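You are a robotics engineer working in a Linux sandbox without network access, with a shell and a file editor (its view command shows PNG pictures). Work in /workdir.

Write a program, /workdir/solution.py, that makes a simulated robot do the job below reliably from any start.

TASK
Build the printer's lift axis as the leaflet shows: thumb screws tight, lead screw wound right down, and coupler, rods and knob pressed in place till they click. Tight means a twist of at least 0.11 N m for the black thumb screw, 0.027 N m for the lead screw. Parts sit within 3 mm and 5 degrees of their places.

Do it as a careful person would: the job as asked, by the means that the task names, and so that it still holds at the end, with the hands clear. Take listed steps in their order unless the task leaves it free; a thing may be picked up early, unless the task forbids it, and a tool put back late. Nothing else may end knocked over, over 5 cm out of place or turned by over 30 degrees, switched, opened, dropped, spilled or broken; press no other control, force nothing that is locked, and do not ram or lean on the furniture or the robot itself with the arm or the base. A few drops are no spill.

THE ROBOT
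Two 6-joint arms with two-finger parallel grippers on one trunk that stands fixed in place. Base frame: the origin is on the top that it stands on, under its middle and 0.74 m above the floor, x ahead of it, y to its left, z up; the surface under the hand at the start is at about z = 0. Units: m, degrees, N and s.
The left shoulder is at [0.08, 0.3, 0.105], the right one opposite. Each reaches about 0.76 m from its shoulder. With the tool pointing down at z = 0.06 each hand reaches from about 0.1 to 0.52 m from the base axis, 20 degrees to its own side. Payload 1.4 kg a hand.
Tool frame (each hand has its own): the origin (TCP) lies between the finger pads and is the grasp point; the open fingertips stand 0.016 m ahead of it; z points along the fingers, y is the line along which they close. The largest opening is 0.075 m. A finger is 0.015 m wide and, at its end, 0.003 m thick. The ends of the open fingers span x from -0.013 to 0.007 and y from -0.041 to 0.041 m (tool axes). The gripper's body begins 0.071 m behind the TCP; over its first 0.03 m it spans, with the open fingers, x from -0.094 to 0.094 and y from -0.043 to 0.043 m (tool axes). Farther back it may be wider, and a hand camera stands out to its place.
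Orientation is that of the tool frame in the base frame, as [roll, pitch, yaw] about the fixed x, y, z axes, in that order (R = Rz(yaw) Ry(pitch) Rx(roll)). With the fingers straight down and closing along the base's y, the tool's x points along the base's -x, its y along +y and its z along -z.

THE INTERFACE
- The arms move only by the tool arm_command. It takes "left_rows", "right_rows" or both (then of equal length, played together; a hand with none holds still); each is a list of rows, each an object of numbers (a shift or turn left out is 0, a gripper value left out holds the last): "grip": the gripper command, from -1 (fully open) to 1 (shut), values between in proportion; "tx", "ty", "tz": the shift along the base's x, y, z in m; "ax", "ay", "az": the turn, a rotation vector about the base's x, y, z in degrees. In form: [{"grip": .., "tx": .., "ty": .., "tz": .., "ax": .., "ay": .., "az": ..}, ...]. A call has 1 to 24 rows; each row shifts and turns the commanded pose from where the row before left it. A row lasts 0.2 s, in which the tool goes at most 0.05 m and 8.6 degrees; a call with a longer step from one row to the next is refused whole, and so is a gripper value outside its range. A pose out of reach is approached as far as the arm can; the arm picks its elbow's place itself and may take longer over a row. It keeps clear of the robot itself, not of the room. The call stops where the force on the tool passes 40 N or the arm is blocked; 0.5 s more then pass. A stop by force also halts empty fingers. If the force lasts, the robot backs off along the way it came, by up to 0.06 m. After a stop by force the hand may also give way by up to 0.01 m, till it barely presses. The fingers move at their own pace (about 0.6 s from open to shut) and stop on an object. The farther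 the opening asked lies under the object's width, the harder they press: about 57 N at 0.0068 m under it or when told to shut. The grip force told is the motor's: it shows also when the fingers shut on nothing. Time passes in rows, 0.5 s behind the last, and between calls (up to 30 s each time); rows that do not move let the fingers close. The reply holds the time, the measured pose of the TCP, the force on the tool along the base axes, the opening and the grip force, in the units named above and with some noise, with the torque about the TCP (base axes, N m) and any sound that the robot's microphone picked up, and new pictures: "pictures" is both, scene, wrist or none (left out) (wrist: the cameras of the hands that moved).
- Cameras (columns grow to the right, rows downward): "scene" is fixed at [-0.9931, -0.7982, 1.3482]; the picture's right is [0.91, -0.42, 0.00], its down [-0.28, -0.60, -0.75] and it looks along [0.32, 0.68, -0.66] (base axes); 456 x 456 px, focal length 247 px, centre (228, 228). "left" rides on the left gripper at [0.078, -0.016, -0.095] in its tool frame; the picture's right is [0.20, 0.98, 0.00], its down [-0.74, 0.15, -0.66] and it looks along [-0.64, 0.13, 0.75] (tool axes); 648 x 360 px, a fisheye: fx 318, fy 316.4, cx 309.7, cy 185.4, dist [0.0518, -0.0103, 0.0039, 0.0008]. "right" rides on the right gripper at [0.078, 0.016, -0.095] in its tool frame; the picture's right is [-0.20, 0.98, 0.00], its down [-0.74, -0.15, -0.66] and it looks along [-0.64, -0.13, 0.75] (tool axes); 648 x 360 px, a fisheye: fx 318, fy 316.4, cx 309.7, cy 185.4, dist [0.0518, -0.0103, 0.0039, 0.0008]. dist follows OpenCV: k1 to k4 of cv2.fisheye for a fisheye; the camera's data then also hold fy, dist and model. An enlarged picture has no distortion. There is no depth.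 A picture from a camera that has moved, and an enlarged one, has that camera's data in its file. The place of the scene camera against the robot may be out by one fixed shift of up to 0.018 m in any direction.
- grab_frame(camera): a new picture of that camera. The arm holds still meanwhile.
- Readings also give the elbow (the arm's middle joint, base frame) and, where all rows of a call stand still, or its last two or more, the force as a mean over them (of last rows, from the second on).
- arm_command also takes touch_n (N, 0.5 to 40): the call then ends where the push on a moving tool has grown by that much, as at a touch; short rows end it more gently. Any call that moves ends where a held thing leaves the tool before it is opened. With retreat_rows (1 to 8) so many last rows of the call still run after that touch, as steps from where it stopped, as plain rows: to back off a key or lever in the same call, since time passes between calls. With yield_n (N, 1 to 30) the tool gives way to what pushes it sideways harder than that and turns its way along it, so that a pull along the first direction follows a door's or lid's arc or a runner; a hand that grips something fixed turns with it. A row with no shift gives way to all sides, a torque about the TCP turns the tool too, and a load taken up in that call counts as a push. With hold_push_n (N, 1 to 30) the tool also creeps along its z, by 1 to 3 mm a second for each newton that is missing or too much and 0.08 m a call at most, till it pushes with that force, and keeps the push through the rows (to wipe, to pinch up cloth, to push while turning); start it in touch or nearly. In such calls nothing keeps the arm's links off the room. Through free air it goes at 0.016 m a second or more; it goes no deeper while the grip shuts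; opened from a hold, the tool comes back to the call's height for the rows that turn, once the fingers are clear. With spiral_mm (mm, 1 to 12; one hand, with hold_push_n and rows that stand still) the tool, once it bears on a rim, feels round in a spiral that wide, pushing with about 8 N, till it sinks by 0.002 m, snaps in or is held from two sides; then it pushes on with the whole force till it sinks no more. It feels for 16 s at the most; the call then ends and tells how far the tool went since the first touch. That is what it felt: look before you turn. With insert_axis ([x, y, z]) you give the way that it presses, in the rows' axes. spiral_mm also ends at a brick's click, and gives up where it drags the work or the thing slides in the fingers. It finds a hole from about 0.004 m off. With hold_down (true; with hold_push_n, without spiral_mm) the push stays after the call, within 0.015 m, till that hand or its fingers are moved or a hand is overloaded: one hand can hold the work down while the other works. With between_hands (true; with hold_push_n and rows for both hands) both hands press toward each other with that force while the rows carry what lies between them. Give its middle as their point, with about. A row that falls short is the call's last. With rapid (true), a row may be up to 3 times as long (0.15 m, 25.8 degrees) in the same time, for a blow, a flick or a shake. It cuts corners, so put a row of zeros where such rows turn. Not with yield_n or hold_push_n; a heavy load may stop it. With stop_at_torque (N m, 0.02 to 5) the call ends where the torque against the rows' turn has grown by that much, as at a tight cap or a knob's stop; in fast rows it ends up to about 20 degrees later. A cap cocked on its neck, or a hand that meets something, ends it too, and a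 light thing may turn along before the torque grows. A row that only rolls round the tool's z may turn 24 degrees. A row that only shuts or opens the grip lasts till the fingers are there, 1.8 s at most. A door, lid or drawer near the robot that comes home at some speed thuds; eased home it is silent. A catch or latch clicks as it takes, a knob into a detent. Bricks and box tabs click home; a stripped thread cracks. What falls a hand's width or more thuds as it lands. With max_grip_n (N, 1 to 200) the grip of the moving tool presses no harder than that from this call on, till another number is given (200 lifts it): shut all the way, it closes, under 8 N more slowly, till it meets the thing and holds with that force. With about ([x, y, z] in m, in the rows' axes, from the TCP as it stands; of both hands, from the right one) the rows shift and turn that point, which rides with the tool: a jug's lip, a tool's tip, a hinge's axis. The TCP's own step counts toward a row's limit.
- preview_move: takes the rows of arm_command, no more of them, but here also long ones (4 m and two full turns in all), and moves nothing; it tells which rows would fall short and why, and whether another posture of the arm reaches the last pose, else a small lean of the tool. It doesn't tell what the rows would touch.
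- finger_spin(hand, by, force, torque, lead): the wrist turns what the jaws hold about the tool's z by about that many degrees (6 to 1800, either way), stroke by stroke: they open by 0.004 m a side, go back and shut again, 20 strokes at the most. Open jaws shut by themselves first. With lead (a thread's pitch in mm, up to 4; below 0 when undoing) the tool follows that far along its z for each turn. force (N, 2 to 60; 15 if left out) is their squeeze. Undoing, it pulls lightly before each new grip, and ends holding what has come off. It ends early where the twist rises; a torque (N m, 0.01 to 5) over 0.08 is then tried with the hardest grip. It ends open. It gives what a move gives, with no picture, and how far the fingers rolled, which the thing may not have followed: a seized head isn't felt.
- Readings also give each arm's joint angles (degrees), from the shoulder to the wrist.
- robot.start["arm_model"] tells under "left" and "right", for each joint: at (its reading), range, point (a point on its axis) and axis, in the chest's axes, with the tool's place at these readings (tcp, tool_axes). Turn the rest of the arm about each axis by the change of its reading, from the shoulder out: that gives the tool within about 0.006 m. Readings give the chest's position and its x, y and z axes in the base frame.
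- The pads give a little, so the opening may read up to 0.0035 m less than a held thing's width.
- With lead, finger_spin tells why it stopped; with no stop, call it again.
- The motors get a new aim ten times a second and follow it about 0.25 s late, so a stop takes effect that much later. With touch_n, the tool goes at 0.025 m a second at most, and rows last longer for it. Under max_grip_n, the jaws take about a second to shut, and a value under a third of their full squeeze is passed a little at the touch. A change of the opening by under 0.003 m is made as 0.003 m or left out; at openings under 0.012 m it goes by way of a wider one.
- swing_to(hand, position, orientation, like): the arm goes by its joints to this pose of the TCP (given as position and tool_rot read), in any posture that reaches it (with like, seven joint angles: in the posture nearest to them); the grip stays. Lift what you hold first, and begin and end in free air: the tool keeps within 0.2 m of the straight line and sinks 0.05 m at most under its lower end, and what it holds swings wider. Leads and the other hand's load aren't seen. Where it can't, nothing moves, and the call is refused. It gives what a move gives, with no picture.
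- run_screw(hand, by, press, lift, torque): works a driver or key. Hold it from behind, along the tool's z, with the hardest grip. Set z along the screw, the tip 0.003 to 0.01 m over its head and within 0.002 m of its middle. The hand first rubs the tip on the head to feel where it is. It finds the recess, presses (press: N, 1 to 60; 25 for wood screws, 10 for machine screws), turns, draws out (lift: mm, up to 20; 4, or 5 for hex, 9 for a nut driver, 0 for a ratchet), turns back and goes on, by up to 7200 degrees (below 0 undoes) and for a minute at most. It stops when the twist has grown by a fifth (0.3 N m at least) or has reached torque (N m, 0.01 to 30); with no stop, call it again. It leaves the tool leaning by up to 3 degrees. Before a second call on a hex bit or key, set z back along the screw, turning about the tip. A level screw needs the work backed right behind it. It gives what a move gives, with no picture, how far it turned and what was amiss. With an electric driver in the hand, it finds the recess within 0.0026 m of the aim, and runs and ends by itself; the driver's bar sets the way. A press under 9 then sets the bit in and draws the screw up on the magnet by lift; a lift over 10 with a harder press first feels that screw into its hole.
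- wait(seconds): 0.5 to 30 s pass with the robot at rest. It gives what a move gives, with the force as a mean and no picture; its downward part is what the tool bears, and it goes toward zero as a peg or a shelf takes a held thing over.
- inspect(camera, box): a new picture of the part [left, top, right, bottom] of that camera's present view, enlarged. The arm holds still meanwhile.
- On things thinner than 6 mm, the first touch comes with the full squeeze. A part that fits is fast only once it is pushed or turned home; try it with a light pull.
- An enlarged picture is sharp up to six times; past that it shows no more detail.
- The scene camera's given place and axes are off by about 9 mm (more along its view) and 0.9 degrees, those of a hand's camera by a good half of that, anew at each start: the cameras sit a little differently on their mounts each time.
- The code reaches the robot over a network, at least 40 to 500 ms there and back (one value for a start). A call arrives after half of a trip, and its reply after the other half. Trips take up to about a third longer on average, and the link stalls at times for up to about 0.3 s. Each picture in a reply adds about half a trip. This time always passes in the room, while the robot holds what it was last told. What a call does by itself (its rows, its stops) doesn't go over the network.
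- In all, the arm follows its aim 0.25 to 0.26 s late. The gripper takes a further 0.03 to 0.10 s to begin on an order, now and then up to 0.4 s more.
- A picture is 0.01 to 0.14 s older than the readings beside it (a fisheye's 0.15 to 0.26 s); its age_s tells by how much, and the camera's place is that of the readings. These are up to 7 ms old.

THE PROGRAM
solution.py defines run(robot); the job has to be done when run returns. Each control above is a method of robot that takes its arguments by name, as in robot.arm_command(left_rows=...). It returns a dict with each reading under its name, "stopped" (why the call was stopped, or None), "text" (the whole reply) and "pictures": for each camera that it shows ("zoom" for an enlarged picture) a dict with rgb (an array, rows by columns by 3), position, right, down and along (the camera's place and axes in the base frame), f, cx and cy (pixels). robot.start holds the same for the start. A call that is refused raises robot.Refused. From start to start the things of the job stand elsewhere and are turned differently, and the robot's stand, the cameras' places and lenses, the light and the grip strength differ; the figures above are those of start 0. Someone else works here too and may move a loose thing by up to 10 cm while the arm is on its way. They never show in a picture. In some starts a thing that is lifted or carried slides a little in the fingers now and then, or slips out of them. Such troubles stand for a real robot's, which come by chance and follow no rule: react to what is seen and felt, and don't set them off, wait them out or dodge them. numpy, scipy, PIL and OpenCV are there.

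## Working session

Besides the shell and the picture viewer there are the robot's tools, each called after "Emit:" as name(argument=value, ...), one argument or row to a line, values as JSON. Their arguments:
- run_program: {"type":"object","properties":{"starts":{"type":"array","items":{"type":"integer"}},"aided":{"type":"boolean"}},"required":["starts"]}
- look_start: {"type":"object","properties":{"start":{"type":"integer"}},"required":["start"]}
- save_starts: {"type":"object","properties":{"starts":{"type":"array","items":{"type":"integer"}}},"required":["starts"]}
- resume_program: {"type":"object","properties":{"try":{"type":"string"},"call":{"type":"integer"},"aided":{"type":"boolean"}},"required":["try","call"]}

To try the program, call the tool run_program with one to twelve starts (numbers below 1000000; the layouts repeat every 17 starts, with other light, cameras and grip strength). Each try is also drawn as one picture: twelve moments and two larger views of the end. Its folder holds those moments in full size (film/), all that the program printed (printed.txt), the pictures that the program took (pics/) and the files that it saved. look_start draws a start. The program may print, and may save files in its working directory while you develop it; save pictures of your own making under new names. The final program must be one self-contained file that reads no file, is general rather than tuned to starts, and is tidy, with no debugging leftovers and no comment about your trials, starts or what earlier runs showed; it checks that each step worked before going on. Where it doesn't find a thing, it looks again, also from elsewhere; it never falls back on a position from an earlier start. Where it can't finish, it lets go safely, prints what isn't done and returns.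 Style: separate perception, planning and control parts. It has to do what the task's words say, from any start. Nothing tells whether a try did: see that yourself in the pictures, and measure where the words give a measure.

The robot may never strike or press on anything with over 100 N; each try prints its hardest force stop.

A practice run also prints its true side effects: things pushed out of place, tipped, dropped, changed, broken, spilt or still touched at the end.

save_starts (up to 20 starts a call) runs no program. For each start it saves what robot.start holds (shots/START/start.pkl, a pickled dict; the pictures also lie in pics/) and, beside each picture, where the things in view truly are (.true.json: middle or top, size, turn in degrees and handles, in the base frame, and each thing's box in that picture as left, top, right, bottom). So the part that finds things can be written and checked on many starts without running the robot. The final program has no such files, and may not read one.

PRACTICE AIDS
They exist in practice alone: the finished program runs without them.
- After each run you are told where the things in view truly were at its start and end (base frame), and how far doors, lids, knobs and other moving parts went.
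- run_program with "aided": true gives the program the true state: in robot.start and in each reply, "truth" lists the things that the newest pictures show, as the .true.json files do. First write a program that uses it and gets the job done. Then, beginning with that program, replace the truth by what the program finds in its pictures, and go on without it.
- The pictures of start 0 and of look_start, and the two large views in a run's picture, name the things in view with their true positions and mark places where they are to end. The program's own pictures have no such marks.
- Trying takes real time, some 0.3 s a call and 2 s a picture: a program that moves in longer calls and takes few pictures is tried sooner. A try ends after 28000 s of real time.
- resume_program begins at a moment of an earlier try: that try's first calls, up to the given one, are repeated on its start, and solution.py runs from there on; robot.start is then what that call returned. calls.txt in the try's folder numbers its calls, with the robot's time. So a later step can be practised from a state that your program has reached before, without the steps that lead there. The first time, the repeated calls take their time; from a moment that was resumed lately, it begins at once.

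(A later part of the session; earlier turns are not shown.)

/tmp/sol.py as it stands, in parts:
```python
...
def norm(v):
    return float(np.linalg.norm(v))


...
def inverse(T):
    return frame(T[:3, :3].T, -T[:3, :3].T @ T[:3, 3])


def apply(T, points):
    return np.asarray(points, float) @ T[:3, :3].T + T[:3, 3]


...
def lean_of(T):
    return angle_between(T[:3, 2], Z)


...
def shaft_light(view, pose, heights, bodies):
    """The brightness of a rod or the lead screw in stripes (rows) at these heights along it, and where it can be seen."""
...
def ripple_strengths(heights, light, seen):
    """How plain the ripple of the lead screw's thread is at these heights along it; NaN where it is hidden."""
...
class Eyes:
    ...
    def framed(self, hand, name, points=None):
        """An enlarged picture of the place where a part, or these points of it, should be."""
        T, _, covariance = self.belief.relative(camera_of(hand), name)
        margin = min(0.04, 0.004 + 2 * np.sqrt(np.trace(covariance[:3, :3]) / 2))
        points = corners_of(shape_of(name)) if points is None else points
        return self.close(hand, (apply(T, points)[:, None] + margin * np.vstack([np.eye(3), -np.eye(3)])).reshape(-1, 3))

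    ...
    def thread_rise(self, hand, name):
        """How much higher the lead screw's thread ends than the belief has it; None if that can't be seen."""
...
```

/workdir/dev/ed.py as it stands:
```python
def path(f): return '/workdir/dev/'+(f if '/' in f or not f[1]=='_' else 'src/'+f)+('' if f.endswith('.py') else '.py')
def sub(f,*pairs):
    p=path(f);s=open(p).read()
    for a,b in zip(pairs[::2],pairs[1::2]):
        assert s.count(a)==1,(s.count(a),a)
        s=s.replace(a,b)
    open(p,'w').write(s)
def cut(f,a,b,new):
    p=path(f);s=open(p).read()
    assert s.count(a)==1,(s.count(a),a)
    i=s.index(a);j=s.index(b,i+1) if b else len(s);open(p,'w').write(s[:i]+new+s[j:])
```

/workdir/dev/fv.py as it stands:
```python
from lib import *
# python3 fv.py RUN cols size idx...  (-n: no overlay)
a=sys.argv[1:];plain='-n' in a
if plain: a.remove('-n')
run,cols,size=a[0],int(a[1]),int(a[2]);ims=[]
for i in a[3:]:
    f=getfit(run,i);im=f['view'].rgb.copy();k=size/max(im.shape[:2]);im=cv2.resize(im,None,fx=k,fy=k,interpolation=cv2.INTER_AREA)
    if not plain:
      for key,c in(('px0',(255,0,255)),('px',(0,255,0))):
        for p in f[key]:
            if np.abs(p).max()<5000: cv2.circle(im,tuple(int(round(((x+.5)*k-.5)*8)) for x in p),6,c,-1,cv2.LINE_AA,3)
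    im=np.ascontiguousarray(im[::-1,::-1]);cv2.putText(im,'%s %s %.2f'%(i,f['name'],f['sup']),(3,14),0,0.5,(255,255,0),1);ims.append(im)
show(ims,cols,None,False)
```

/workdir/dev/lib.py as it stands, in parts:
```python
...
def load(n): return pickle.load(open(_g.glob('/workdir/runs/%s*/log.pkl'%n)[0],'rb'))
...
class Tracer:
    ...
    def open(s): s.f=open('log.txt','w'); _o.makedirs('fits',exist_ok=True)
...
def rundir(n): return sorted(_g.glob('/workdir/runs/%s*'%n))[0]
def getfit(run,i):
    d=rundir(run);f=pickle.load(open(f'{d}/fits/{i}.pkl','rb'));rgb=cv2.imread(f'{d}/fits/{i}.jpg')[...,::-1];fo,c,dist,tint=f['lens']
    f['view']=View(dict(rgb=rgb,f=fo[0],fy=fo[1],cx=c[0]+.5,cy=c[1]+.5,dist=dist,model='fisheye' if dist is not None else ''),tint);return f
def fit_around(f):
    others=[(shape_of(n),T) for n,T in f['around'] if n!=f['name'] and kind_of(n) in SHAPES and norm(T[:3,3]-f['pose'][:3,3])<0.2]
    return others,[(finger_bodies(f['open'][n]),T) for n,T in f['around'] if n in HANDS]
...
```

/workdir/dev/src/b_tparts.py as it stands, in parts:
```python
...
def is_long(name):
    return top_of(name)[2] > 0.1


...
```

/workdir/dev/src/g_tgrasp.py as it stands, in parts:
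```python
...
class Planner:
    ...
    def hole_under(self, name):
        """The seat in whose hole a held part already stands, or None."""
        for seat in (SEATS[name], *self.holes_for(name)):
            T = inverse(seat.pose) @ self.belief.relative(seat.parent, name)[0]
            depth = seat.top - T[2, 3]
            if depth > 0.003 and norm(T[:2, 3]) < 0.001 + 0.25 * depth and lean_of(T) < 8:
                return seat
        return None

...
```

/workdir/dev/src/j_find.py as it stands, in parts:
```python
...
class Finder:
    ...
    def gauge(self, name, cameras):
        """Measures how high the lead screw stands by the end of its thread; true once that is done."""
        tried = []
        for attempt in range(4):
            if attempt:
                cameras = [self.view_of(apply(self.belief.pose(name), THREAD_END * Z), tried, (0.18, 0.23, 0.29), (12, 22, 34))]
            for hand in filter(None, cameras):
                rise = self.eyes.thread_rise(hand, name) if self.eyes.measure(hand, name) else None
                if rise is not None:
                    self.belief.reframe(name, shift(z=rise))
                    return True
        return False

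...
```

```bash
cd /workdir/dev; cat > t1.py <<'E'
from exp import *
for run in ['056_start59','056_start40','056_start47']:
    L=pickle.load(open(rundir(run)+'/log.pkl','rb'));seq=[]
    for d in L['truth']:
        s=sorted(tuple(t['centre'][:2]) for t in d if t['name']=='black thumb screw')
        if s and (not seq or seq[-1]!=s): seq.append(s)
    print(run,len(seq),seq[::max(1,len(seq)//5)],seq[-1])
E
python3 t1.py | cut -c1-400; W=175 ./lg 056_start40 'STEP fit the lead' | head -22; grep -A3 "STEP fit the lead" ../runs/056_start40/log.txt >/dev/null; awk '/STEP fit the lead/{p=1} p&&/fit#/{print; if(n++>16) exit}' ../runs/056_start40/log.txt | cut -c1-110
```

```text
056_start59 43 [[(0.485, -0.254), (0.493, -0.277)], [(0.497, -0.243), (0.503, -0.265)], [(0.515, -0.227), (0.52, -0.247)], [(0.535, -0.209), (0.538, -0.227)], [(0.544, -0.2), (0.547, -0.218)], [(0.56, -0.181), (0.563, -0.201)]] [(0.569, -0.174), (0.571, -0.192)]
056_start40 44 [[(0.424, -0.344), (0.517, -0.299)], [(0.424, -0.344), (0.525, -0.282)], [(0.424, -0.344), (0.534, -0.265)], [(0.424, -0.344), (0.551, -0.231)], [(0.424, -0.344), (0.572, -0.19)], [(0.424, -0.344), (0.586, -0.162)]] [(0.424, -0.344), (0.591, -0.152)]
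056_start47 41 [[(0.293, -0.209), (0.481, -0.367)], [(0.286, -0.226), (0.481, -0.367)], [(0.481, -0.367)], [(0.264, -0.277), (0.481, -0.367)], [(0.248, -0.292), (0.481, -0.367)], [(0.248, -0.292), (0.481, -0.367)]] [(0.248, -0.292), (0.481, -0.367)]
[1025 1612] STEP fit the lead screw cpu 96 rss 506 foot [0.19, -0.088] -62 | bushing 1 [0, 0, 0]/0 | bushing 2 [0, 0, 0]/0
[1025 1612] move name=lead screw hand=right cost=1.3538 tilt=20.0 pinch=[0.    0.    0.085] relay=False
[1034 1626] gripped name=lead screw w=0.0066 miss=[-0.1  0.2 -0.6]
[1038 1631] slippage name=lead screw found=[19, 19, 20, 20, 21, 21, 18, 20, 21, 18, 19, 21, 20, 19, 20, 21, 20, 21, 21, 23, 23, 24]
[1046 1636] slippage name=lead screw found=[24, 24, 22, 23, 23, 25, 26, 26, 27, 26, 26, 26, 26, 26, 28, 27, 26, 28, 26, 25, 27, 29, 31]
[1048 1636] held name=lead screw merits=[0.63 0.64 0.45 0.64 0.64 0.64 0.64] changes=[[-2, 0, 0, 0, 1, 0], [1, -1, -9, 0, -1, 0], [2, 0, -8, 0, 2, 0], [3, -1, 9, 0, -3, 0], [9
[1049 1636] slippage name=lead screw found=[23, 24, 25, 27, 28, 29, 31, 31, 32, 33, 33, 33, 33, 32, 33, 33, 34, 34, 34, 34, 35, 35]
[1051 1636] MISHAP Setback a pose is out of reach ['fit', 'put', 'lower', 'glide', 'line', 'postures']
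[1059 1646] held name=lead screw merits=[0.59 0.56 0.7  0.6  0.45 0.52 0.45] changes=[[-2, 0, 0, 0, 1, 0], [-2, 0, -7, 0, -3, 0], [-2, 0, 0, 0, -3, 0], [-8, 1, -6, 0, 2, 0], [
[1060 1646] slippage name=lead screw found=[35, 35, 36, 37, 38, 38]
[1060 1646] review name=lead screw pinch=[0.0012 0.0008 0.1335] tilt=16.0364 at=[ 0.195  -0.0801  0.0716] hole=foot
[1061 1646]   reply arm_command {'max_grip_n': 200} None ['heard: thud']
[1062 1652] STEP wind the lead screw down cpu 104 rss 506 foot [0.19, -0.088] -62 | bushing 2 [0, 0, 0]/0 | lead screw [105, 81, -134]/90
[1067 1658] MISHAP Missing the lead screw is not where it was ['wind_down', '__enter__', 'look']
[1093 1694] identify name=lead screw merits=[(0.73, 90, 97), (0.62, 90, -84), (0.37, 90, -73), (0.33, 90, 106)]
[1095 1698] roll name=lead screw way=0.2483 took=3.8
[1103 1708] move name=lead screw hand=right cost=10.4909 tilt=90.0 pinch=[-0.005  0.     0.085] relay=False
[1114 1725] gripped name=lead screw w=0.0063 miss=[-0.  -0.1 -0.3]
[1117 1731] slippage name=lead screw found=[19, 19, 19, 20, 19, 19, 19, 19, 19, 19, 19, 19, 19, 19, 17, 24, 19, 23, 17, 16, 16, 16]
[1125 1739] held name=lead screw merits=[0.66 0.67 0.67 0.73 0.53 0.66 0.46] changes=[[3, 0, 0, 0, -2, 0], [2, 0, 5, 0, -2, 0], [2, 0, 5, 0, -2, -1], [2, 0, 5, 0, -2, 0], [7, 
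[1126 1739] slippage name=lead screw found=[25, 21, 19, 19, 19, 19, 19, 19, 19, 19, 19, 19, 19, 19, 15, 18, 18, 15, 21, 16, 20, 22, 19, 22]
[1129 1744] MISHAP Setback the lead screw has slid in the fingers ['wind_down', 'fit', 'put', 'lower', 'enter', 'look']
[1030 1621] fit#310 right lead screw sup 0.83 n 94 surprise 1.2  [-0.2 -0.4 -0.8  0.1  0.7  0. ]
[1032 1623] fit#311 right lead screw sup 0.90 n 92 surprise 1.4  [ 1.  -1.1 -0.6 -0.2  0.3  0. ]
[1041 1636] fit#312 left foot sup 0.79 n 143 surprise 0.9  [-0.4  0.3 -0.   0.1 -0.1 -0.1]
[1042 1636] fit#313 right carriage sup 0.92 n 188 surprise 1.3  [-0.6 -0.7  0.4 -1.   0.3 -0.2]
[1043 1636] fit#314 left carriage sup 0.91 n 174 surprise 1.6  [ 0.2  0.3 -0.3 -0.1 -0.5  0.1]
[1044 1636] fit#315 left lead screw sup 0.85 n 37 surprise 0.8  [-1.7 -0.1  0.4 -0.   0.8  0. ]
[1045 1636] fit#316 right lead screw sup 0.85 n 52 surprise 0.2  [ 0.1  0.1  0.   0.  -0.  -0. ]
[1048 1636] fit#317 left lead screw sup 0.61 n 41 surprise 0.9  [-0.9 -0.1 -0.8 -0.  -0.3 -0. ]
[1048 1636] fit#318 right lead screw sup 0.91 n 59 surprise 0.9  [-0.  -0.1  0.1 -0.2  0.2  0. ]
[1048 1636] fit#319 left lead screw sup 0.69 n 44 surprise 0.0  [ 0.  0.  0. -0. -0.  0.]
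[1048 1636] fit#320 right lead screw sup 0.40 n 54 surprise 1.0  [-0.3 -0.5 -0.  -0.3  0.2  0. ]
[1048 1636] fit#321 left lead screw sup 0.70 n 37 surprise 0.4  [-0.1 -0.1 -0.8 -0.   0.1  0. ]
[1048 1636] fit#322 right lead screw sup 0.94 n 46 surprise 0.3  [ 0.   0.1  0.   0.   0.  -0. ]
[1048 1636] fit#323 right lead screw sup 0.98 n 49 surprise 0.9  [ 1.9 -0.3 -0.1 -0.1 -0.5 -0. ]
[1048 1636] fit#324 left lead screw sup 0.60 n 60 surprise 0.9  [-0.9  0.1 -0.2  0.1  1.  -0. ]
[1048 1636] fit#325 right lead screw sup 0.98 n 50 surprise 1.2  [ 2.7 -0.4 -0.9 -0.1 -1.  -0. ]
[1048 1636] fit#326 left lead screw sup 0.60 n 55 surprise 4.3  [-1.8  0.1 -1.3  0.6  4.1  0. ]
[1048 1636] fit#327 right lead screw sup 0.97 n 48 surprise 1.2  [ 2.9 -0.5 -0.1 -0.2 -0.9  0. ]
```

```bash
cd /workdir/dev; awk '/def track\(/{p=1} /def band_is_high|def spot_foot|def identify/{if(p&&q++==0) exit} p' src/f_eyes.py | head -150; grep -n "    def " src/f_eyes.py | cut -c1-110
```

```text
    def track(self, hands, name, doubts):
        """Measures a part that may have moved by one of these growing amounts."""
        self.belief.loosen(name, doubts[0])
        results = [self.measure(hand, name) for hand in hands]
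        if True in results or False not in results:
            return True in results or None
        return any(self.hunt(hands, name, doubt) for doubt in doubts[1:])

    def guesses(self, hands, name, doubt):
        """Pictures of all the room that a doubt leaves a part, and changes of its pose that suit one of them, best first."""
        before = self.belief.snapshot()
        self.belief.loosen(name, doubt)
        views = [(hand, self.framed(hand, name), self.outliner(hand, name)) for hand in hands]
        views = [view for view in views if view[1]]
        self.belief.go_back(before)
        sizes, axes = np.linalg.eigh(doubt)
        draws = np.random.default_rng(0).standard_normal((30, 6)) * np.linspace(0, 1.3, 30)[:, None] ** 0.5
        trials = []
        for draw, (hand, view, outline_at) in zip(draws, itertools.cycle(views)):
            pose = self.belief.relative(camera_of(hand), name)[0]
            fit = self.trial(hand, name, view, outline_at, from_twist(axes @ (np.sqrt(np.abs(sizes)) * draw)), doubt / 4)
            trials.append((fit.merit(), inverse(pose) @ fit.pose, hand))
        return views, sorted(trials, key=lambda trial: -trial[0])

    def remeasure(self, name, change, doubt, views, first, least_support):
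        """Changes a part's pose in the belief and measures it from there in each view, that of one hand first."""
        self.belief.reframe(name, change)
        self.belief.loosen(name, doubt)
        return [self.measure(hand, name, view, least_support) for hand, view, _ in sorted(views, key=lambda view: view[0] != first)]

    def hunt(self, hands, name, doubt):
        """Fits a part from many poses within a doubt, in all the cameras, and keeps the best."""
        views, trials = self.guesses(hands, name, doubt)
        for merit, change, first in trials[:3]:
            TRACE('hunt', name=name, merit=merit, change=(to_twist(change) * [1e3, 1e3, 1e3, 57.3, 57.3, 57.3]).round(1))
            before = self.belief.snapshot()
            results = self.remeasure(name, change, doubt / 4, views, first, 0.5)
            if merit > 0.5 and True in results and (False not in results or merit > 0.65):
                return True
            self.belief.go_back(before)
        return False

    def track_held(self, hands, name, doubts, wary):
        """Measures a part that may have slid in the fingers by a little or by much; tells whether its pose is sure."""
        self.belief.loosen(name, doubts[0])
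        before, held = self.belief.snapshot(), self.belief.local[name]
        results = [self.measure(hand, name, least_support=0.38 if is_long(name) and self.belief.parent[name] == hand else 0.55)
                   for hand in hands]
        change = inverse(held) @ self.belief.local[name]
        if False not in results and not wary and norm(change[:3, 3]) < 0.003 and lean_of(change) < 2 and not self.slippage(name):
            return True
        outcomes = [self.belief.snapshot()]
        self.belief.go_back(before)
        views, trials = self.guesses(hands, name, doubts[1])
        for hand, _, _ in views:
            for _, change, _ in [trial for trial in trials if trial[2] == hand][:3]:
                before = self.belief.snapshot()
                self.remeasure(name, change, doubts[1] / 9, views, hand, 0.3)
                outcomes.append(self.belief.snapshot())
                self.belief.go_back(before)
        merits = []
        for outcome in outcomes:
            self.belief.go_back(outcome)
            merits.append(self.agreement(name, views) - 0.04 * bool(merits))
        TRACE('held', name=name, merits=np.round(merits, 2), changes=[(to_twist(inverse(held) @ o['local'][name]) * [1e3, 1e3, 1e3, 57.3, 57.3, 57.3]).round().astype(int).tolist() for o in outcomes])
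        self.belief.go_back(outcomes[int(np.argmax(merits))])
        slipped = self.slippage(name)
        if slipped:
            return all(self.remeasure(name, shift(z=-slipped), doubts[1] / 9, [(hand, None, None) for hand in hands], hands[0], 0.4))
        return max(merits) > 0.4

    def slippage(self, name):
        """How much lower than the belief has it a long part hangs in the fingers; 0 if that is little."""
        hand = self.belief.parent[name]
        view = is_long(name) and self.framed(hand, name)
        if not view:
            return 0.0
        outline_at, pinch = self.outliner(hand, name), apply(inverse(self.belief.local[name]), PINCH)
        drops = np.arange(-0.012, top_of(name)[2] - pinch[2] + 0.003, 0.003)
        fits = [self.trial(hand, name, view, outline_at, shift(z=-drop), spread([0.3, 0.3, 1.5], [0.2, 1, 0.1], pinch + drop * Z), 0.0)
                for drop in drops]
        found = np.array([(fit.support - 0.4) * fit.samples for fit in fits])
        TRACE('slippage', name=name, found=found.round().astype(int).tolist())
        return drops[found.argmax()] * (found.max() > found[np.abs(drops) < 0.004].max(initial=-99) + 5)

    def agreement(self, name, views):
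        """How well a part's believed pose suits all these views together."""
        fits = [self.trial(hand, name, view, outline_at, np.eye(4), spread(0.1, 0.1), 0.0) for hand, view, outline_at in views]
        return sum(fit.support * fit.samples for fit in fits) / (15 + sum(fit.samples for fit in fits))

    def trial(self, hand, name, view, outline_at, change, doubt, unsure=1.0):
        """Fits a part as if it stood changed from where the belief has it, and leaves the belief as it is."""
        pose, _, covariance = self.belief.relative(camera_of(hand), name)
        return self.fitted(hand, name, view, outline_at, pose @ change, unsure * carried(inverse(change), covariance) + doubt)

    def fitted(self, hand, name, view, outline_at, guess, prior):
        """A fit of a part's edges; that of a loose screw, which is easily mistaken, counts less if it reaches into another part."""
        fit = fit_edges(view, outline_at, guess, prior, roughness_of(name))
        if kind_of(name) == 'screw' and self.belief.parent[name] == 'base':
            balls = part_balls(name)
            centres = apply(self.belief.pose(camera_of(hand)) @ fit.pose, balls[:, :3])
            if any((block.distance(centres) - balls[:, 3]).min() < -0.0035 for block in self.belief.blocks(name)):
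                fit.support *= 0.6
        return fit

39:    def __init__(self, hand, view, belief, link):
77:    def __init__(self, link, belief):
88:    def wide(self, hand):
91:    def shot(self, hand):
94:    def close(self, hand, points):
105:    def surroundings(self, hand, name):
120:    def outliner(self, hand, name):
125:    def fit(self, hand, name, view, outline_at, least_support):
140:    def framed(self, hand, name, points=None):
147:    def measure(self, hand, name, view=None, least_support=0.45):
157:    def track(self, hands, name, doubts):
165:    def guesses(self, hands, name, doubt):
181:    def remeasure(self, name, change, doubt, views, first, least_support):
187:    def hunt(self, hands, name, doubt):
199:    def track_held(self, hands, name, doubts, wary):
228:    def slippage(self, name):
242:    def agreement(self, name, views):
247:    def trial(self, hand, name, view, outline_at, change, doubt, unsure=1.0):
252:    def fitted(self, hand, name, view, outline_at, guess, prior):
262:    def identify(self, hand, name, rests, least_support):
282:    def resting_trials(self, hand, name, view, outline_at, rests, offsets):
297:    def leaning_trials(self, hand, name, view, outline_at, changes):
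307:    def orient_stand(self, hand, view, holes):
316:    def read_bore(self, hand, name):
330:    def read_shaft(self, hand, name, heights):
335:    def read_thread(self, hand, name, heights):
339:    def band_is_high(self, hand, name):
350:    def thread_rise(self, hand, name):
362:    def thread_is_low(self, hand, name):
368:    def ends_as_thought(self, hand, name):
371:    def teal_patches(self, hand, view):
381:    def spot_foot(self, hand, view):
399:    def measure_fingers(self, hand):
```

```bash
cd /workdir/dev; sed -n '94,104p;125,156p;262,281p;330,367p' src/f_eyes.py; grep -B3 -A1 " roll name=screw" ../runs/056_start59/log.txt | head -10 | cut -c1-120; python3 fv.py 056_start40 4 300 313 315 316 318 >/dev/null
```

```text
    def close(self, hand, points):
        """An enlarged picture that holds these points of the camera's frame, or None."""
        lens = self.lens[hand]
        pixels = lens.project(points)
        low, high = pixels.min(0) - 4, pixels.max(0) + 4
        grow = np.maximum(0, np.maximum(54, 0.7 * (high - low).max()) - (high - low)) / 2
        low, high = np.maximum(low - grow, 0), np.minimum(high + grow, [lens.width, lens.height])
        if (high - low).min() < 20 or (points[:, 2] < 0.02).all():
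            return None
        return View(self.link.picture(hand, [int(v) for v in (*low, *high)]), self.tint[hand])

    def fit(self, hand, name, view, outline_at, least_support):
        guess, J, prior = self.belief.relative(camera_of(hand), name)
        prior = 1.004 * prior + spread(0.08, 0.06)
        fit = self.fitted(hand, name, view, outline_at, guess, prior)
        twist = to_twist(inverse(guess) @ fit.pose)
        surprise = float(np.sqrt(twist @ np.linalg.solve(prior, twist)))
        if kind_of(name) == 'screw' and self.belief.parent[name] == 'base':
            least_support = max(least_support, 0.66)
        good = fit.support >= least_support and surprise < 7 if fit.samples >= LEAST_SAMPLES else None
        TRACE('fit', hand=hand, name=name, view=view, outline_at=outline_at, guess=guess, prior=prior, fit=fit, surprise=surprise, good=good)
        if good:
            cap = np.linalg.solve(np.eye(6) + fit.information @ (0.004 * prior), fit.information)
            self.belief.absorb(J, prior, twist, cap)
        return good

    def framed(self, hand, name, points=None):
        """An enlarged picture of the place where a part, or these points of it, should be."""
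        T, _, covariance = self.belief.relative(camera_of(hand), name)
        margin = min(0.04, 0.004 + 2 * np.sqrt(np.trace(covariance[:3, :3]) / 2))
        points = corners_of(shape_of(name)) if points is None else points
        return self.close(hand, (apply(T, points)[:, None] + margin * np.vstack([np.eye(3), -np.eye(3)])).reshape(-1, 3))

    def measure(self, hand, name, view=None, least_support=0.45):
        """Looks at a part where it should be; tells whether it is there, or None if that place is hidden."""
        outline_at, T = self.outliner(hand, name), self.belief.relative(camera_of(hand), name)[0]
        outline = outline_at(T)
        in_view = edge_motion(view or self.lens[hand], outline, T)[3]
        if in_view.sum() < LEAST_SAMPLES:
            return None
        view = view or self.framed(hand, name, outline.points[in_view])
        return view and self.fit(hand, name, view, outline_at, least_support)

    def identify(self, hand, name, rests, least_support):
        """Finds in which of some ways a part rests, where the belief holds only the spot under its heart."""
        spot, reach = self.belief.relative(camera_of(hand), name)[0], reach_of(name) + 0.008
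        tallest = max(apply(rest, corners_of(shape_of(name)))[:, 2].max() for rest in rests)
        view = self.close(hand, apply(spot, np.array(list(itertools.product((-1, 1), (-1, 1), (0, 1)))) * [reach, reach, tallest]))
        if view is None:
            return False
        outline_at = self.outliner(hand, name)
        trials = self.resting_trials(hand, name, view, outline_at, rests, [(0, 0)])
        if 0.2 < trials[0][0] < 0.85 and reach < 0.04:
            trials += self.resting_trials(hand, name, view, outline_at, rests, np.array([(9, 0), (-9, 0), (0, 9), (0, -9)]) * MM)
            trials.sort(key=lambda trial: -trial[0])
        if 0.2 < trials[0][0] < 0.65 and len(rests) > 1:
            trials += self.leaning_trials(hand, name, view, outline_at, [change for _, change, _ in trials[:5]])
        TRACE('identify', name=name, merits=sorted([(round(t[0], 2), round(lean_of(t[1])), round(yaw_of(t[1]))) for t in trials])[::-1][:4])
        merit, change, doubt = max(trials, key=lambda trial: trial[0])
        self.belief.reframe(name, change)
        self.belief.loosen(name, doubt)
        return merit > least_support - 0.15 and self.measure(hand, name, view, least_support)

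    def read_shaft(self, hand, name, heights):
        """The light on a long part at heights along it and where it can be seen, or None."""
        view, (others, fingers) = self.framed(hand, name, np.outer(heights[::50], Z)), self.surroundings(hand, name)
        return view and shaft_light(view, self.belief.relative(camera_of(hand), name)[0], heights, others + fingers)

    def read_thread(self, hand, name, heights):
        shaft = self.read_shaft(hand, name, heights)
        return shaft and ripple_strengths(heights, *shaft)

    def band_is_high(self, hand, name):
        """Whether a rod's dark band lies at the upper end of its frame; None if unclear."""
        shaft = self.read_shaft(hand, name, np.arange(0, top_of(name)[2], 0.0002))
        if shaft is None:
            return None
        light = np.where(shaft[1].mean(0) > 0.7, np.percentile(shaft[0], 85, axis=0), np.nan)
        stretches = np.lib.stride_tricks.sliding_window_view(light, 20).max(1) - np.nanmedian(np.r_[light, 4.0])
        low, high = stretches[:60].min(), stretches[-60:].min()
        TRACE('band', low=low, high=high)
        return bool(high == np.fmin(low, high)) if np.fmin(low, high) < -0.6 and not abs(low - high) < 0.4 else None

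    def thread_rise(self, hand, name):
        """How much higher the lead screw's thread ends than the belief has it; None if that can't be seen."""
        rises = np.arange(-0.016, 0.04, 0.0001)
        strength = self.read_thread(hand, name, THREAD_END + rises)
        if strength is None or np.isfinite(strength).sum() < 200:
            return None
        level = 0.4 * np.nanpercentile(strength, 88)
        end = int(np.cumsum(np.nan_to_num(np.clip(strength / level - 1, -1, 1))).argmax())
        below, above = strength[max(0, end - 60):end - 10], strength[end + 15:end + 65]
        TRACE('thread', rise=rises[end] * 1e3, level=level, below=below.mean(), above=above.mean())
        return rises[end] if len(below) == len(above) == 50 and below.mean() > 3 * above.mean() else None

    def thread_is_low(self, hand, name):
        """Whether the lead screw's thread lies at the lower end of its frame; None if unclear."""
        strength = self.read_thread(hand, name, np.arange(0, top_of(name)[2], 0.0001))
        low, high = (np.nan, np.nan) if strength is None else (strength[50:350].mean(), strength[-350:-50].mean())
        return bool(low > high) if max(low, high) > 2.5 * min(low, high) else None

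[79 133] identify name=screw 1 merits=[(0.86, 90, 48), (0.85, 90, 49), (0.85, 90, 48), (0.85, 90, 48)]
[79 133] fit#25 right screw 1 sup 0.92 n 189 surprise 0.4  [ 0.5  0.2 -0.1  0.1 -0.4  0. ]
[81 142] fit#26 right screw 1 sup 0.92 n 189 surprise 0.3  [ 0.3 -0.1 -0.1  0.1 -0.1  0. ]
[81 142] roll name=screw 1 way=0.1443 took=8.6
[83 144] identify name=screw 2 merits=[(0.0, 90, 170), (0.0, 90, 142), (0.0, 90, 117), (0.0, 90, 88)]
--
[90 155] identify name=screw 2 merits=[(0.86, 90, 41), (0.69, 75, 46), (0.68, 90, -136), (0.68, 75, -139)]
[90 155] fit#28 right screw 2 sup 0.95 n 152 surprise 1.1  [ 0.3  1.1 -6.1 -0.  -0.6  0. ]
[92 161] fit#29 right screw 2 sup 0.95 n 152 surprise 0.2  [-0.1 -0.  -0.3  0.3 -0.1 -0. ]
[92 161] roll name=screw 2 way=0.121 took=5.7
```

View /tmp/a.png

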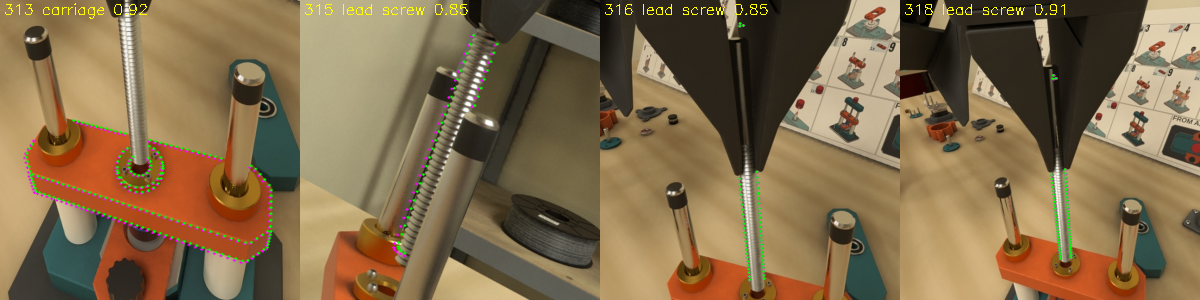

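```bash
cd /workdir/dev; grep -h "slippage name=lead" ../runs/05[456]*/log.txt | cut -d= -f3 | tr -d ' ' | cut -c1-90; echo; grep -h "slippage name=rod" ../runs/05[56]*/log.txt | cut -d= -f3 | tr -d ' ' | awk 'NR%6==0'| cut -c1-90; grep -n "def shaft_light" -A34 src/*.py | cut -d- -f3- | cut -c1-150; ls ../runs/056_start40/pics | wc -l;  ls ../runs/056_start40/pics | sed -n 1,4p
```

```text
[25,24,26,27,27,24,26,23,24,22,27,22,23,28,28,28,23,24,29,27,27,26,29]
[20,22,21,27,28,26,25,23,25,27,27,28,28,26,28,27,26,27,27,29,31,31,30]
[11,15,17,17,19,21,21,15,17,16,18,18,14,19,21,22,17,21,22,20,22,21]
[25,25,25,25,26,26,26,25,26,25,26,25,25,23,24,24,23,26,23,25,26,25]
[23,22,21,26,29,30,29,29,27,29,30,30,30,27,27,29,31,31,29,30,31,32,31]
[13,14,14,19,17,20,19,16,16,18,19,17,17,15,15,19,16,17,15,15,18,17,16]
[18,19,20,20,21,22,21,23,22,21,20,21,19,22,21,22,21,24,21,26,24,23,23,23]
[20,20,21,22,25,22,25,23,23,22,21,20,21,22,22,23,21,23,21,23,23,24]
[22,24,25,26,28,29,30,30,25,29,30,26,29,25,31,29,25,25,26,32,34,31,27]
[19,19,20,20,21,21,18,20,21,18,19,21,20,19,20,21,20,21,21,23,23,24]
[24,24,22,23,23,25,26,26,27,26,26,26,26,26,28,27,26,28,26,25,27,29,31]
[23,24,25,27,28,29,31,31,32,33,33,33,33,32,33,33,34,34,34,34,35,35]
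[35,35,36,37,38,38]
[19,19,19,20,19,19,19,19,19,19,19,19,19,19,17,24,19,23,17,16,16,16]
[25,21,19,19,19,19,19,19,19,19,19,19,19,19,15,18,18,15,21,16,20,22,19,22]
[26,15,15,15,16,16,16,16,15,16,16,16,16,16,16,17,15,15,17,19,21,21,21,21]
[21,22,24,24,26,20,18,19,18,19,18,18,20,19,19,18,19,19,21,19,16,22,17,17,16,17,17]
[24,16,16,16,16,16,16,16,16,16,16,16,16,16,13,19,13,16,14,18,18,20,21]
[23,19,19,25,20,20,20,20,20,20,20,20,20,20,20,20,20,20,15,17,16,18,21,18,18,21,19]
[23,19,18,18,18,18,18,18,18,18,18,18,18,18,18,19,21,19,21,17,20,18,21,23]
[22,24,27,27,30,27,26,30,29,28,28,26,26,26,27,26,27,27,27,30,30,30]
[14,14,12,15,14,17,14,14,12,15,14,14,15,17,14,16,15,14,14,17,13,17,17]
[13,14,14,15,16,19,16,16,16,18,17,20,17,18,19,17,17,18,21,20,22,21,22]
[18,20,20,22,22,21,19,20,21,20,20,19,17,17,19,17,20,21,22,21,21,21]
[19,20,20,20,20,19,21,18,19,19,22,19,22,20,19,21,19,21,19,21,23,22,23]

[18,10,10,23,45,46,17,20,17,15,15,20,18,17,13,15,13,14,15,19,15,17,19,18,17,16]
[13,14,6,11,30,7,3,5,8,7,6,8,-8,-6,-4,-8,-8,8,-6,-5,6,6,7,-7,9,-7]
[12,15,13,16,30,14,14,11,10,10,11,15,8,8,8,11,12,14,10,9,11,8,6,6,9,8]
[15,10,2,16,32,11,9,10,-2,-6,0,-4,-3,-3,-4,-2,-2,-3,0,-2,-2,-2,-6,-1,-5,-6]
[22,20,21,15,25,16,10,10,11,11,10,6,8,7,7,11,10,8,9,9,8,10,6,10,6,8,4]
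src/f_eyes.py:53:def shaft_light(view, pose, heights, bodies):
    """The brightness of a rod or the lead screw in stripes (rows) at these heights along it, and where it can be seen."""
    around = np.radians(heading(inverse(pose)[:3, 3]) + np.arange(-50, 51, 10))[:, None]
    points = apply(pose, np.stack(np.broadcast_arrays(3.8 * MM * np.cos(around), 3.8 * MM * np.sin(around), heights), -1))
    pixels = view.project(points)
    seen = trace(bodies, unit(points.reshape(-1, 3)))[0].reshape(points.shape[:2]) > np.linalg.norm(points, axis=-1) - 0.002
    return np.log(view.sample(pixels).mean(-1) + 10), seen & view.holds(pixels)


def ripple_strengths(heights, light, seen):
    """How plain the ripple of the lead screw's thread is at these heights along it; NaN where it is hidden."""
    window = (int(round(RIPPLE / (heights[1] - heights[0]))), 1)
    wave = light * np.exp(2j * np.pi * heights / RIPPLE)
    strength = np.hypot(*(cv2.blur(cv2.blur(part, window), window) for part in (wave.real.copy(), wave.imag.copy())))
    seen = cv2.erode(seen.astype(np.uint8), np.ones((3, 2 * window[0])))
    return np.where(seen.sum(0) > 2, (strength * seen).sum(0) / np.maximum(seen.sum(0), 1), np.nan)


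LEAST_SAMPLES = 18


class Eyes:
    """Takes pictures with the hands' cameras and measures things in them."""

    def __init__(self, link, belief):
        self.link, self.belief = link, belief
        self.tint, self.lens = {}, {}
        for hand in HANDS:
            picture = link.robot.start['pictures'][hand]
            self.tint[hand] = table_tint(picture['rgb'])
            self.lens[hand] = View(picture, self.tint[hand])
            mount = inverse(link.read_pose(hand)) @ picture_pose(picture)
            belief.put(camera_of(hand), hand, mount, spread(4, 0.45))
            belief.constrain('base', hand, link.read_pose(hand), np.linalg.inv(spread(9, 90)))

778
000_left.json
000_left.png
000_right.json
000_right.png
```

```bash
cd /workdir/dev; cat > t1.py <<'E'
from exp import *
import glob,re
rows=[];ims=[]
for run in ['054_start15','055_start12','055_start9','056_start40','056_start59','056_start47','056_start17']:
    L=open(rundir(run)+'/log.txt').read();L=L[L.index('STEP fit the lead'):];L=L[L.index('gripped'):L.index('STEP wind')]
    seen=set()
    for i,h in re.findall(r'fit#(\d+) (\w+) lead screw',L):
        if h in seen: continue
        seen.add(h);f=getfit(run,int(i));others,fingers=fit_around(f);H=np.arange(-0.05,0.135,0.0001)
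        own=min(HANDS,key=lambda n:norm(dict(f['around'])[n][:3,3]-apply(f['pose'],0.085*Z)))==h
        s=ripple_strengths(H,*shaft_light(f['view'],f['pose'],H,others+fingers))
        print(run[4:],'own' if own else 'oth',' '.join('  ' if np.isnan(v) else '%2d'%min(99,v*200) for v in s[300::50]))
print('mm       ',' '.join('%2d'%(abs(v)%100) for v in np.round(H[300::50]*1e3)))
E
python3 t1.py
```

```text
start15 oth       12  0 16 27 27 27 27 27 28 27 27 26 25 23 20 16 14                                    
start15 own        3 11  8  4  4  4  4  5  5  6  8  9 11 13 15 16 16 14 16 18 17  6  1  3  2  1  2  1  1
start12 oth        2  2 16 23 24 22 25 23 25 24 24 26 24 24 24 22 20  9                                 
start12 own        6  2 13  2  2  2  2  2  3  3  4  4  5  6  7  9 10 12 11 14  8  4  1  1  1  1  2  2   
start9 oth    21  0  0 12 10 12 11 10 13 13 11 10 10  8  8  8  7 10                                    
start9 own           0  1  2  2  2  2  3  3  3  4  4  5  6  6  7  9 12 14 18 23  1  1  1  1  0  1  1  1
start40 oth        6  9 13 15 15 15 17 16 14 15 14 14 12 22 21 21  8 17                                 
start40 own          15  1  1  1  1  1  2  2  3  3  3  4  4  5  6  8 11 13 12  7  1  1  1  0  0  0  1 10
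start59 oth        8  0 12 21 21 22 22 23 25 25 24 24 23 23 23 22 18                                    
start59 own          12  4  2  3  3  3  4  5  5  6  7  9 10 11 13 14 15 16                              
start47 oth        6  0 11 20 21 21 22 22 24 23 23 25 23 22 23 22 15                                    
start47 own                 1  2  1  2  1  2  2  2  3  3  4  5  6  7 12 13 14 11  5  1  1  2  1  2  1  2
start17 oth    19  0  0 13 18 19 19 20 21 22 23 23 22 24 23 22 21 12                                    
start17 own        2 12  3  1  1  1  1  1  1  1  1  1  1  2  2  3  3  7  6  7 11 12  1  1  2  2  2  1  1
mm        20 15 10  5  0  5 10 15 20 25 30 35 40 45 50 55 60 65 70 75 80 85 90 95  0  5 10 15 20 25 30
```

```bash
cd /workdir/dev; cat > t1.py <<'E'
from exp import *
import glob,re
def rise(f,lo,hi):
    others,fingers=fit_around(f);rises=np.arange(lo,hi,0.0001);H=THREAD_END+rises
    strength=ripple_strengths(H,*shaft_light(f['view'],f['pose'],H,others+fingers))
    if np.isfinite(strength).sum()<200: return None
    level = 0.3 * np.nanpercentile(strength, 88)
    end = int(np.cumsum(np.nan_to_num(np.clip(strength / level - 1, -1, 1))).argmax())
    below, above = strength[max(0, end - 60):end - 10], strength[end + 15:end + 65]
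    return '%.1f r%.1f'%(rises[end]*1e3,below.mean()/above.mean())
for d in sorted(glob.glob('/workdir/runs/0[45]*')):
    run=d.split('/')[-1]
    try: L=open(d+'/log.txt').read();L=L[L.index('STEP fit the lead'):];L=L[L.index('gripped'):L.index('STEP wind')]
    except Exception: continue
    out=[]
    for i,h in re.findall(r'fit#(\d+) (\w+) lead screw',L):
        try: f=getfit(run,int(i))
        except Exception: continue
        if min(HANDS,key=lambda n:norm(dict(f['around'])[n][:3,3]-apply(f['pose'],0.085*Z)))==h and len(out)<2:
            T=inverse(f['pose'])@dict(f['around'])[h];out.append('p%d t%d: %s'%(apply(T,PINCH)[2]*1e3,180-lean_of(T),rise(f,-0.06,0.014)))
    print(run,out)
E
python3 t1.py 2>&1 | grep -v Warn | cut -c1-100
```

```text
  return '%.1f r%.1f'%(rises[end]*1e3,below.mean()/above.mean())
  ret = ret.dtype.type(ret / rcount)
042_start7 ['p83 t18: -1.5 r11.0', 'p83 t18: -1.3 r13.2']
044_start10 ['p83 t21: 0.6 r7.7', 'p105 t22: 2.0 r8.1']
044_start2 ['p84 t20: -1.0 r9.5', 'p107 t20: 1.6 r13.3']
044_start4 ['p84 t20: 0.4 r11.2', 'p108 t20: 1.8 r20.7']
044_start5 ['p83 t20: 13.9 rnan', 'p102 t20: 1.8 r6.0']
046_start1 ['p86 t24: 13.9 rnan', 'p110 t25: 13.9 rnan']
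046_start11 ['p81 t10: -1.8 r7.8', 'p81 t10: 13.9 rnan']
046_start6 ['p85 t20: 0.9 r10.0', 'p105 t21: 2.0 r9.3']
046_start9 ['p83 t19: 0.8 r11.1', 'p105 t21: 1.7 r23.8']
047_start0 ['p82 t21: 0.6 r6.3', 'p104 t22: 0.1 r9.8']
047_start13 ['p83 t19: 1.1 r6.7', 'p83 t20: 13.9 rnan']
047_start14 ['p75 t18: -10.3 r13.7', 'p76 t20: -7.4 r7.4']
047_start16 ['p84 t26: 2.8 r3.7', 'p108 t27: 0.3 r8.3']
054_start15 ['p83 t31: 0.6 r13.2', 'p107 t32: 1.2 r30.0']
055_start12 ['p85 t27: 0.6 r5.6', 'p109 t28: 1.6 r23.9']
055_start9 ['p82 t19: -0.9 r17.1', 'p80 t19: -2.2 r14.2']
056_start17 ['p84 t20: 2.0 r5.1', 'p83 t20: 13.9 rnan']
056_start40 ['p83 t20: -3.7 r9.0', 'p93 t19: 13.9 rnan']
056_start47 ['p83 t19: 0.6 r6.5', 'p83 t19: 0.9 r5.3']
056_start59 ['p83 t25: -14.0 rnan', 'p103 t26: 2.4 r24.4']
```

```bash
cd /workdir/dev; cat > e1.py <<'E'
from ed import *
sub('f_eyes','''    def thread_rise(self, hand, name):
        """How much higher the lead screw's thread ends than the belief has it; None if that can't be seen."""
        rises = np.arange(-0.016, 0.04, 0.0001)
''','''    def thread_rise(self, hand, name, least, most):
        """How much higher the lead screw's thread ends than the belief has it; None if that can't be seen."""
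        rises = np.arange(least, most, 0.0001)
''','level = 0.4 * np.nanpercentile','level = 0.35 * np.nanpercentile',
'''        below, above = strength[max(0, end - 60):end - 10], strength[end + 15:end + 65]
        TRACE('thread', rise=rises[end] * 1e3, level=level, below=below.mean(), above=above.mean())
        return rises[end] if len(below) == len(above) == 50 and below.mean() > 3 * above.mean() else None
''','''        below, above = strength[max(0, end - 60):end - 10], strength[end + 15:end + 65]
        TRACE('thread', rise=rises[end] * 1e3, level=level, below=below.sum() / 50, above=above.sum() / 50)
        return rises[end] if len(below) == len(above) == 50 and below.mean() > 3 * above.mean() else None
''',
'''        hand = self.belief.parent[name]
        view = is_long(name) and self.framed(hand, name)
''','''        hand = self.belief.parent[name]
        if name == 'lead screw':
            drop = -(self.thread_rise(hand, name, -0.062, 0.02) or 0.0)
            return drop * (abs(drop) > 0.0035)
        view = is_long(name) and self.framed(hand, name)
''')
sub('j_find','self.eyes.thread_rise(hand, name)','self.eyes.thread_rise(hand, name, -0.016, 0.04)')
sub('g_tgrasp','''            if depth > 0.003 and norm''','''            if 0.003 < depth < seat.top - seat.rest + 0.006 and norm''')
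E
python3 e1.py; cat > ../solution.py <<'E'
import time
def run(robot):
    def see(tag):
        r=robot.grab_frame(camera='right');print(tag,r['clock'],[t['centre'][:2] for t in r['truth'] if 'thumb' in t['name']])
    see('start');see('again')
    robot.wait(seconds=10.0);see('wait')
    robot.arm_command(right_rows=[{}]*24);robot.arm_command(right_rows=[{}]*24);see('still rows')
    robot.arm_command(left_rows=[{'tz':0.002}]*24);robot.arm_command(left_rows=[{'tz':-0.001}]*24);see('moves')
    for g in (0,-1,0,-1): robot.arm_command(left_rows=[{'grip':g}])
    see('grip')
    time.sleep(10);see('sleep')
E
```

```text
(no output)
```

Emit:
run_program(
  starts=[8],
  aided=true,
)

```text
start 8: the program crashed; ended at 0 s after 1 calls; force stops 0; side effects: none; picture: runs/057_start8/film.png
truly, at the start (base frame, m): axis foot middle [0.288, -0.011, 0.023], turned -166.0 degrees; lift motor middle [0.192, 0.141, 0.03], turned 108.0 degrees; motor strap middle [0.271, 0.264, 0.004], turned -93.0 degrees; stop sleeve middle [0.419, 0.02, 0.03], turned 160.0 degrees; brass bushing middle [0.402, 0.074, 0.012], turned -123.0 degrees; brass bushing middle [0.233, 0.368, 0.012], turned -93.0 degrees; lift carriage middle [0.144, -0.123, 0.01], turned 7.0 degrees; top block middle [0.258, -0.209, 0.009], turned -66.0 degrees; black thumb screw middle [0.486, -0.252, 0.009], turned -49.0 degrees; guide rod middle [0.412, -0.036, 0.09], turned 90.0 degrees; black thumb screw middle [0.494, -0.276, 0.009], turned -42.0 degrees; guide rod middle [0.412, -0.078, 0.09], turned 90.0 degrees; shaft coupler middle [0.456, 0.28, 0.01], turned -139.0 degrees; lead screw middle [0.412, -0.12, 0.073], turned 90.0 degrees; jog knob middle [0.314, 0.139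, 0.009], turned 86.0 degrees; filament drive wheel middle [0.38, 0.472, 0.009], turned 90.0 degrees
truly, at the end (base frame, m): axis foot middle [0.288, -0.011, 0.023], turned -166.0 degrees; lift motor middle [0.192, 0.141, 0.03], turned 108.0 degrees; motor strap middle [0.271, 0.264, 0.004], turned -93.0 degrees; stop sleeve middle [0.419, 0.02, 0.03], turned 160.0 degrees; brass bushing middle [0.402, 0.074, 0.012], turned -123.0 degrees; brass bushing middle [0.233, 0.368, 0.012], turned -93.0 degrees; lift carriage middle [0.144, -0.123, 0.01], turned 7.0 degrees; top block middle [0.258, -0.209, 0.009], turned -66.0 degrees; black thumb screw middle [0.486, -0.252, 0.009], turned -49.0 degrees; guide rod middle [0.412, -0.036, 0.09], turned 90.0 degrees; black thumb screw middle [0.494, -0.276, 0.009], turned -42.0 degrees; guide rod middle [0.412, -0.078, 0.09], turned 90.0 degrees; shaft coupler middle [0.456, 0.28, 0.01], turned -139.0 degrees; lead screw middle [0.412, -0.12, 0.073], turned 90.0 degrees; jog knob middle [0.314, 0.139, 0.009], turned 86.0 degrees; filament drive wheel middle [0.38, 0.472, 0.009], turned 90.0 degrees
Traceback (most recent call last):
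  File "solution.py", line 5, in run
    see('start');see('again')
    ~~~^^^^^^^^^
  File "solution.py", line 4, in see
    r=robot.grab_frame(camera='right');print(tag,r['clock'],[t['centre'][:2] for t in r['truth'] if 'thumb' in t['name']])
                                                 ~^^^^^^^^^
KeyError: 'clock'
```

```bash
cd /workdir; sed -i "s/r\['clock'\]/robot.wait(seconds=0.5)['clock']/" solution.py
```

```text
(no output)
```

Emit:
run_program(
  starts=[8],
  aided=true,
)

```text
start 8: the program ran to its end; ended at 54 s after 23 calls; force stops 0; side effects: none; picture: runs/058_start8/film.png
truly, at the start (base frame, m): axis foot middle [0.288, -0.011, 0.023], turned -166.0 degrees; lift motor middle [0.192, 0.141, 0.03], turned 108.0 degrees; motor strap middle [0.271, 0.264, 0.004], turned -93.0 degrees; stop sleeve middle [0.419, 0.02, 0.03], turned 160.0 degrees; brass bushing middle [0.402, 0.074, 0.012], turned -123.0 degrees; brass bushing middle [0.233, 0.368, 0.012], turned -93.0 degrees; lift carriage middle [0.144, -0.123, 0.01], turned 7.0 degrees; top block middle [0.258, -0.209, 0.009], turned -66.0 degrees; black thumb screw middle [0.486, -0.252, 0.009], turned -49.0 degrees; guide rod middle [0.412, -0.036, 0.09], turned 90.0 degrees; black thumb screw middle [0.494, -0.276, 0.009], turned -42.0 degrees; guide rod middle [0.412, -0.078, 0.09], turned 90.0 degrees; shaft coupler middle [0.456, 0.28, 0.01], turned -139.0 degrees; lead screw middle [0.412, -0.12, 0.073], turned 90.0 degrees; jog knob middle [0.314, 0.139, 0.009], turned 86.0 degrees; filament drive wheel middle [0.38, 0.472, 0.009], turned 90.0 degrees
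truly, at the end (base frame, m): axis foot middle [0.288, -0.011, 0.023], turned -166.0 degrees; lift motor middle [0.192, 0.141, 0.03], turned 108.0 degrees; motor strap middle [0.271, 0.264, 0.004], turned -93.0 degrees; stop sleeve middle [0.419, 0.02, 0.03], turned 160.0 degrees; brass bushing middle [0.402, 0.074, 0.012], turned -123.0 degrees; brass bushing middle [0.233, 0.368, 0.012], turned -93.0 degrees; lift carriage middle [0.144, -0.123, 0.01], turned 7.0 degrees; top block middle [0.258, -0.209, 0.009], turned -66.0 degrees; guide rod middle [0.412, -0.036, 0.09], turned 90.0 degrees; guide rod middle [0.412, -0.078, 0.09], turned 90.0 degrees; shaft coupler middle [0.456, 0.28, 0.01], turned -139.0 degrees; lead screw middle [0.412, -0.12, 0.073], turned 90.0 degrees; jog knob middle [0.314, 0.139, 0.009], turned 86.0 degrees; filament drive wheel middle [0.38, 0.472, 0.009], turned 90.0 degrees; output bearing middle [0.317, 0.472, 0.004], turned 90.0 degrees; leaflet middle [0.6, 0.125, 0.133], turned -91.0 degrees
start 1.2 [[0.486, -0.252], [0.494, -0.276]]
again 2.3 [[0.487, -0.251], [0.495, -0.274]]
wait 14.1 [[0.5, -0.241], [0.506, -0.262]]
still rows 26.0 [[0.517, -0.25]]
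moves 37.3 [[0.527, -0.239]]
grip 42.6 []
sleep 53.8 []
```

```bash
cd /workdir; sed -n 76,93p runs/056_start59/calls.txt | tr '\n' ';'; cd runs/056_start59/pics; ls | sed -n '/^07[6-9]/p;/^08[0-3]/p' | grep -v json | tr '\n' ' '; cd /workdir/dev; cat > t1.py <<'E'
from exp import *
L=pickle.load(open(rundir('056_start59')+'/log.pkl','rb'))
print([[tuple(int(v*1e3) for v in t['centre'][:2]) for t in d if t['name']=='black thumb screw'][:1] for d in L['truth']][30:])
E
python3 t1.py | tr -d ' []'
```

```text
76 133.3 s arm_command;77 133.4 s inspect;78 134.3 s grab_frame;79 135.0 s inspect;80 141.9 s wait;81 142.1 s inspect;82 143.8 s arm_command;83 144.0 s inspect;84 145.0 s grab_frame;85 145.7 s inspect;86 152.7 s arm_command;87 155.1 s arm_command;88 155.3 s inspect;89 156.2 s grab_frame;90 156.9 s inspect;91 160.8 s wait;92 161.0 s inspect;93 165.5 s arm_command;076_zoom.png 081_zoom.png 083_zoom.png (528,-217),(528,-217),(532,-212),(533,-212),(535,-209),(536,-209),(538,-207),(538,-207),(538,-206),(541,-204),(541,-203),(541,-203),(544,-201),(544,-200),(547,-198),(547,-197),(547,-197),(547,-192),(547,-192),(548,-192),(553,-187),(557,-184),(557,-184),(557,-184),(560,-181),(560,-181),(569,-174),(569,-174),(569,-174),(569,-174),(569,-174),(569,-174),(569,-174),(569,-174),(569,-174),(569,-174),(569,-174),(569,-174),(569,-174),(569,-174),(569,-174),(569,-174),(569,-174),(569,-174),(569,-174),(569,-174),(569,-174),(569,-174),(569,-174),(569,-174),(569,-174),(569,-174),(569,-174),(569,-174),(569,-174),(569,-174),(569,-174),(569,-174),(569,-174),(569,-174),(569,-174),(569,-174),(569,-174),(569,-174),(569,-174),(569,-174),(569,-174),(569,-174),(569,-174),(569,-174),(569,-174),(569,-174),(569,-174),(569,-174),(569,-174),(569,-174),(569,-174),(569,-174),(569,-174),(569,-174),(569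,-174),(569,-174),(569,-174),(569,-174),(569,-174),(569,-174),(569,-174),(569,-174),(569,-174),(569,-174),(569,-174),(569,-174),(569,-174),(569,-174),(569,-174),(569,-174),(569,-174),(569,-174),(569,-174),(569,-174)
```

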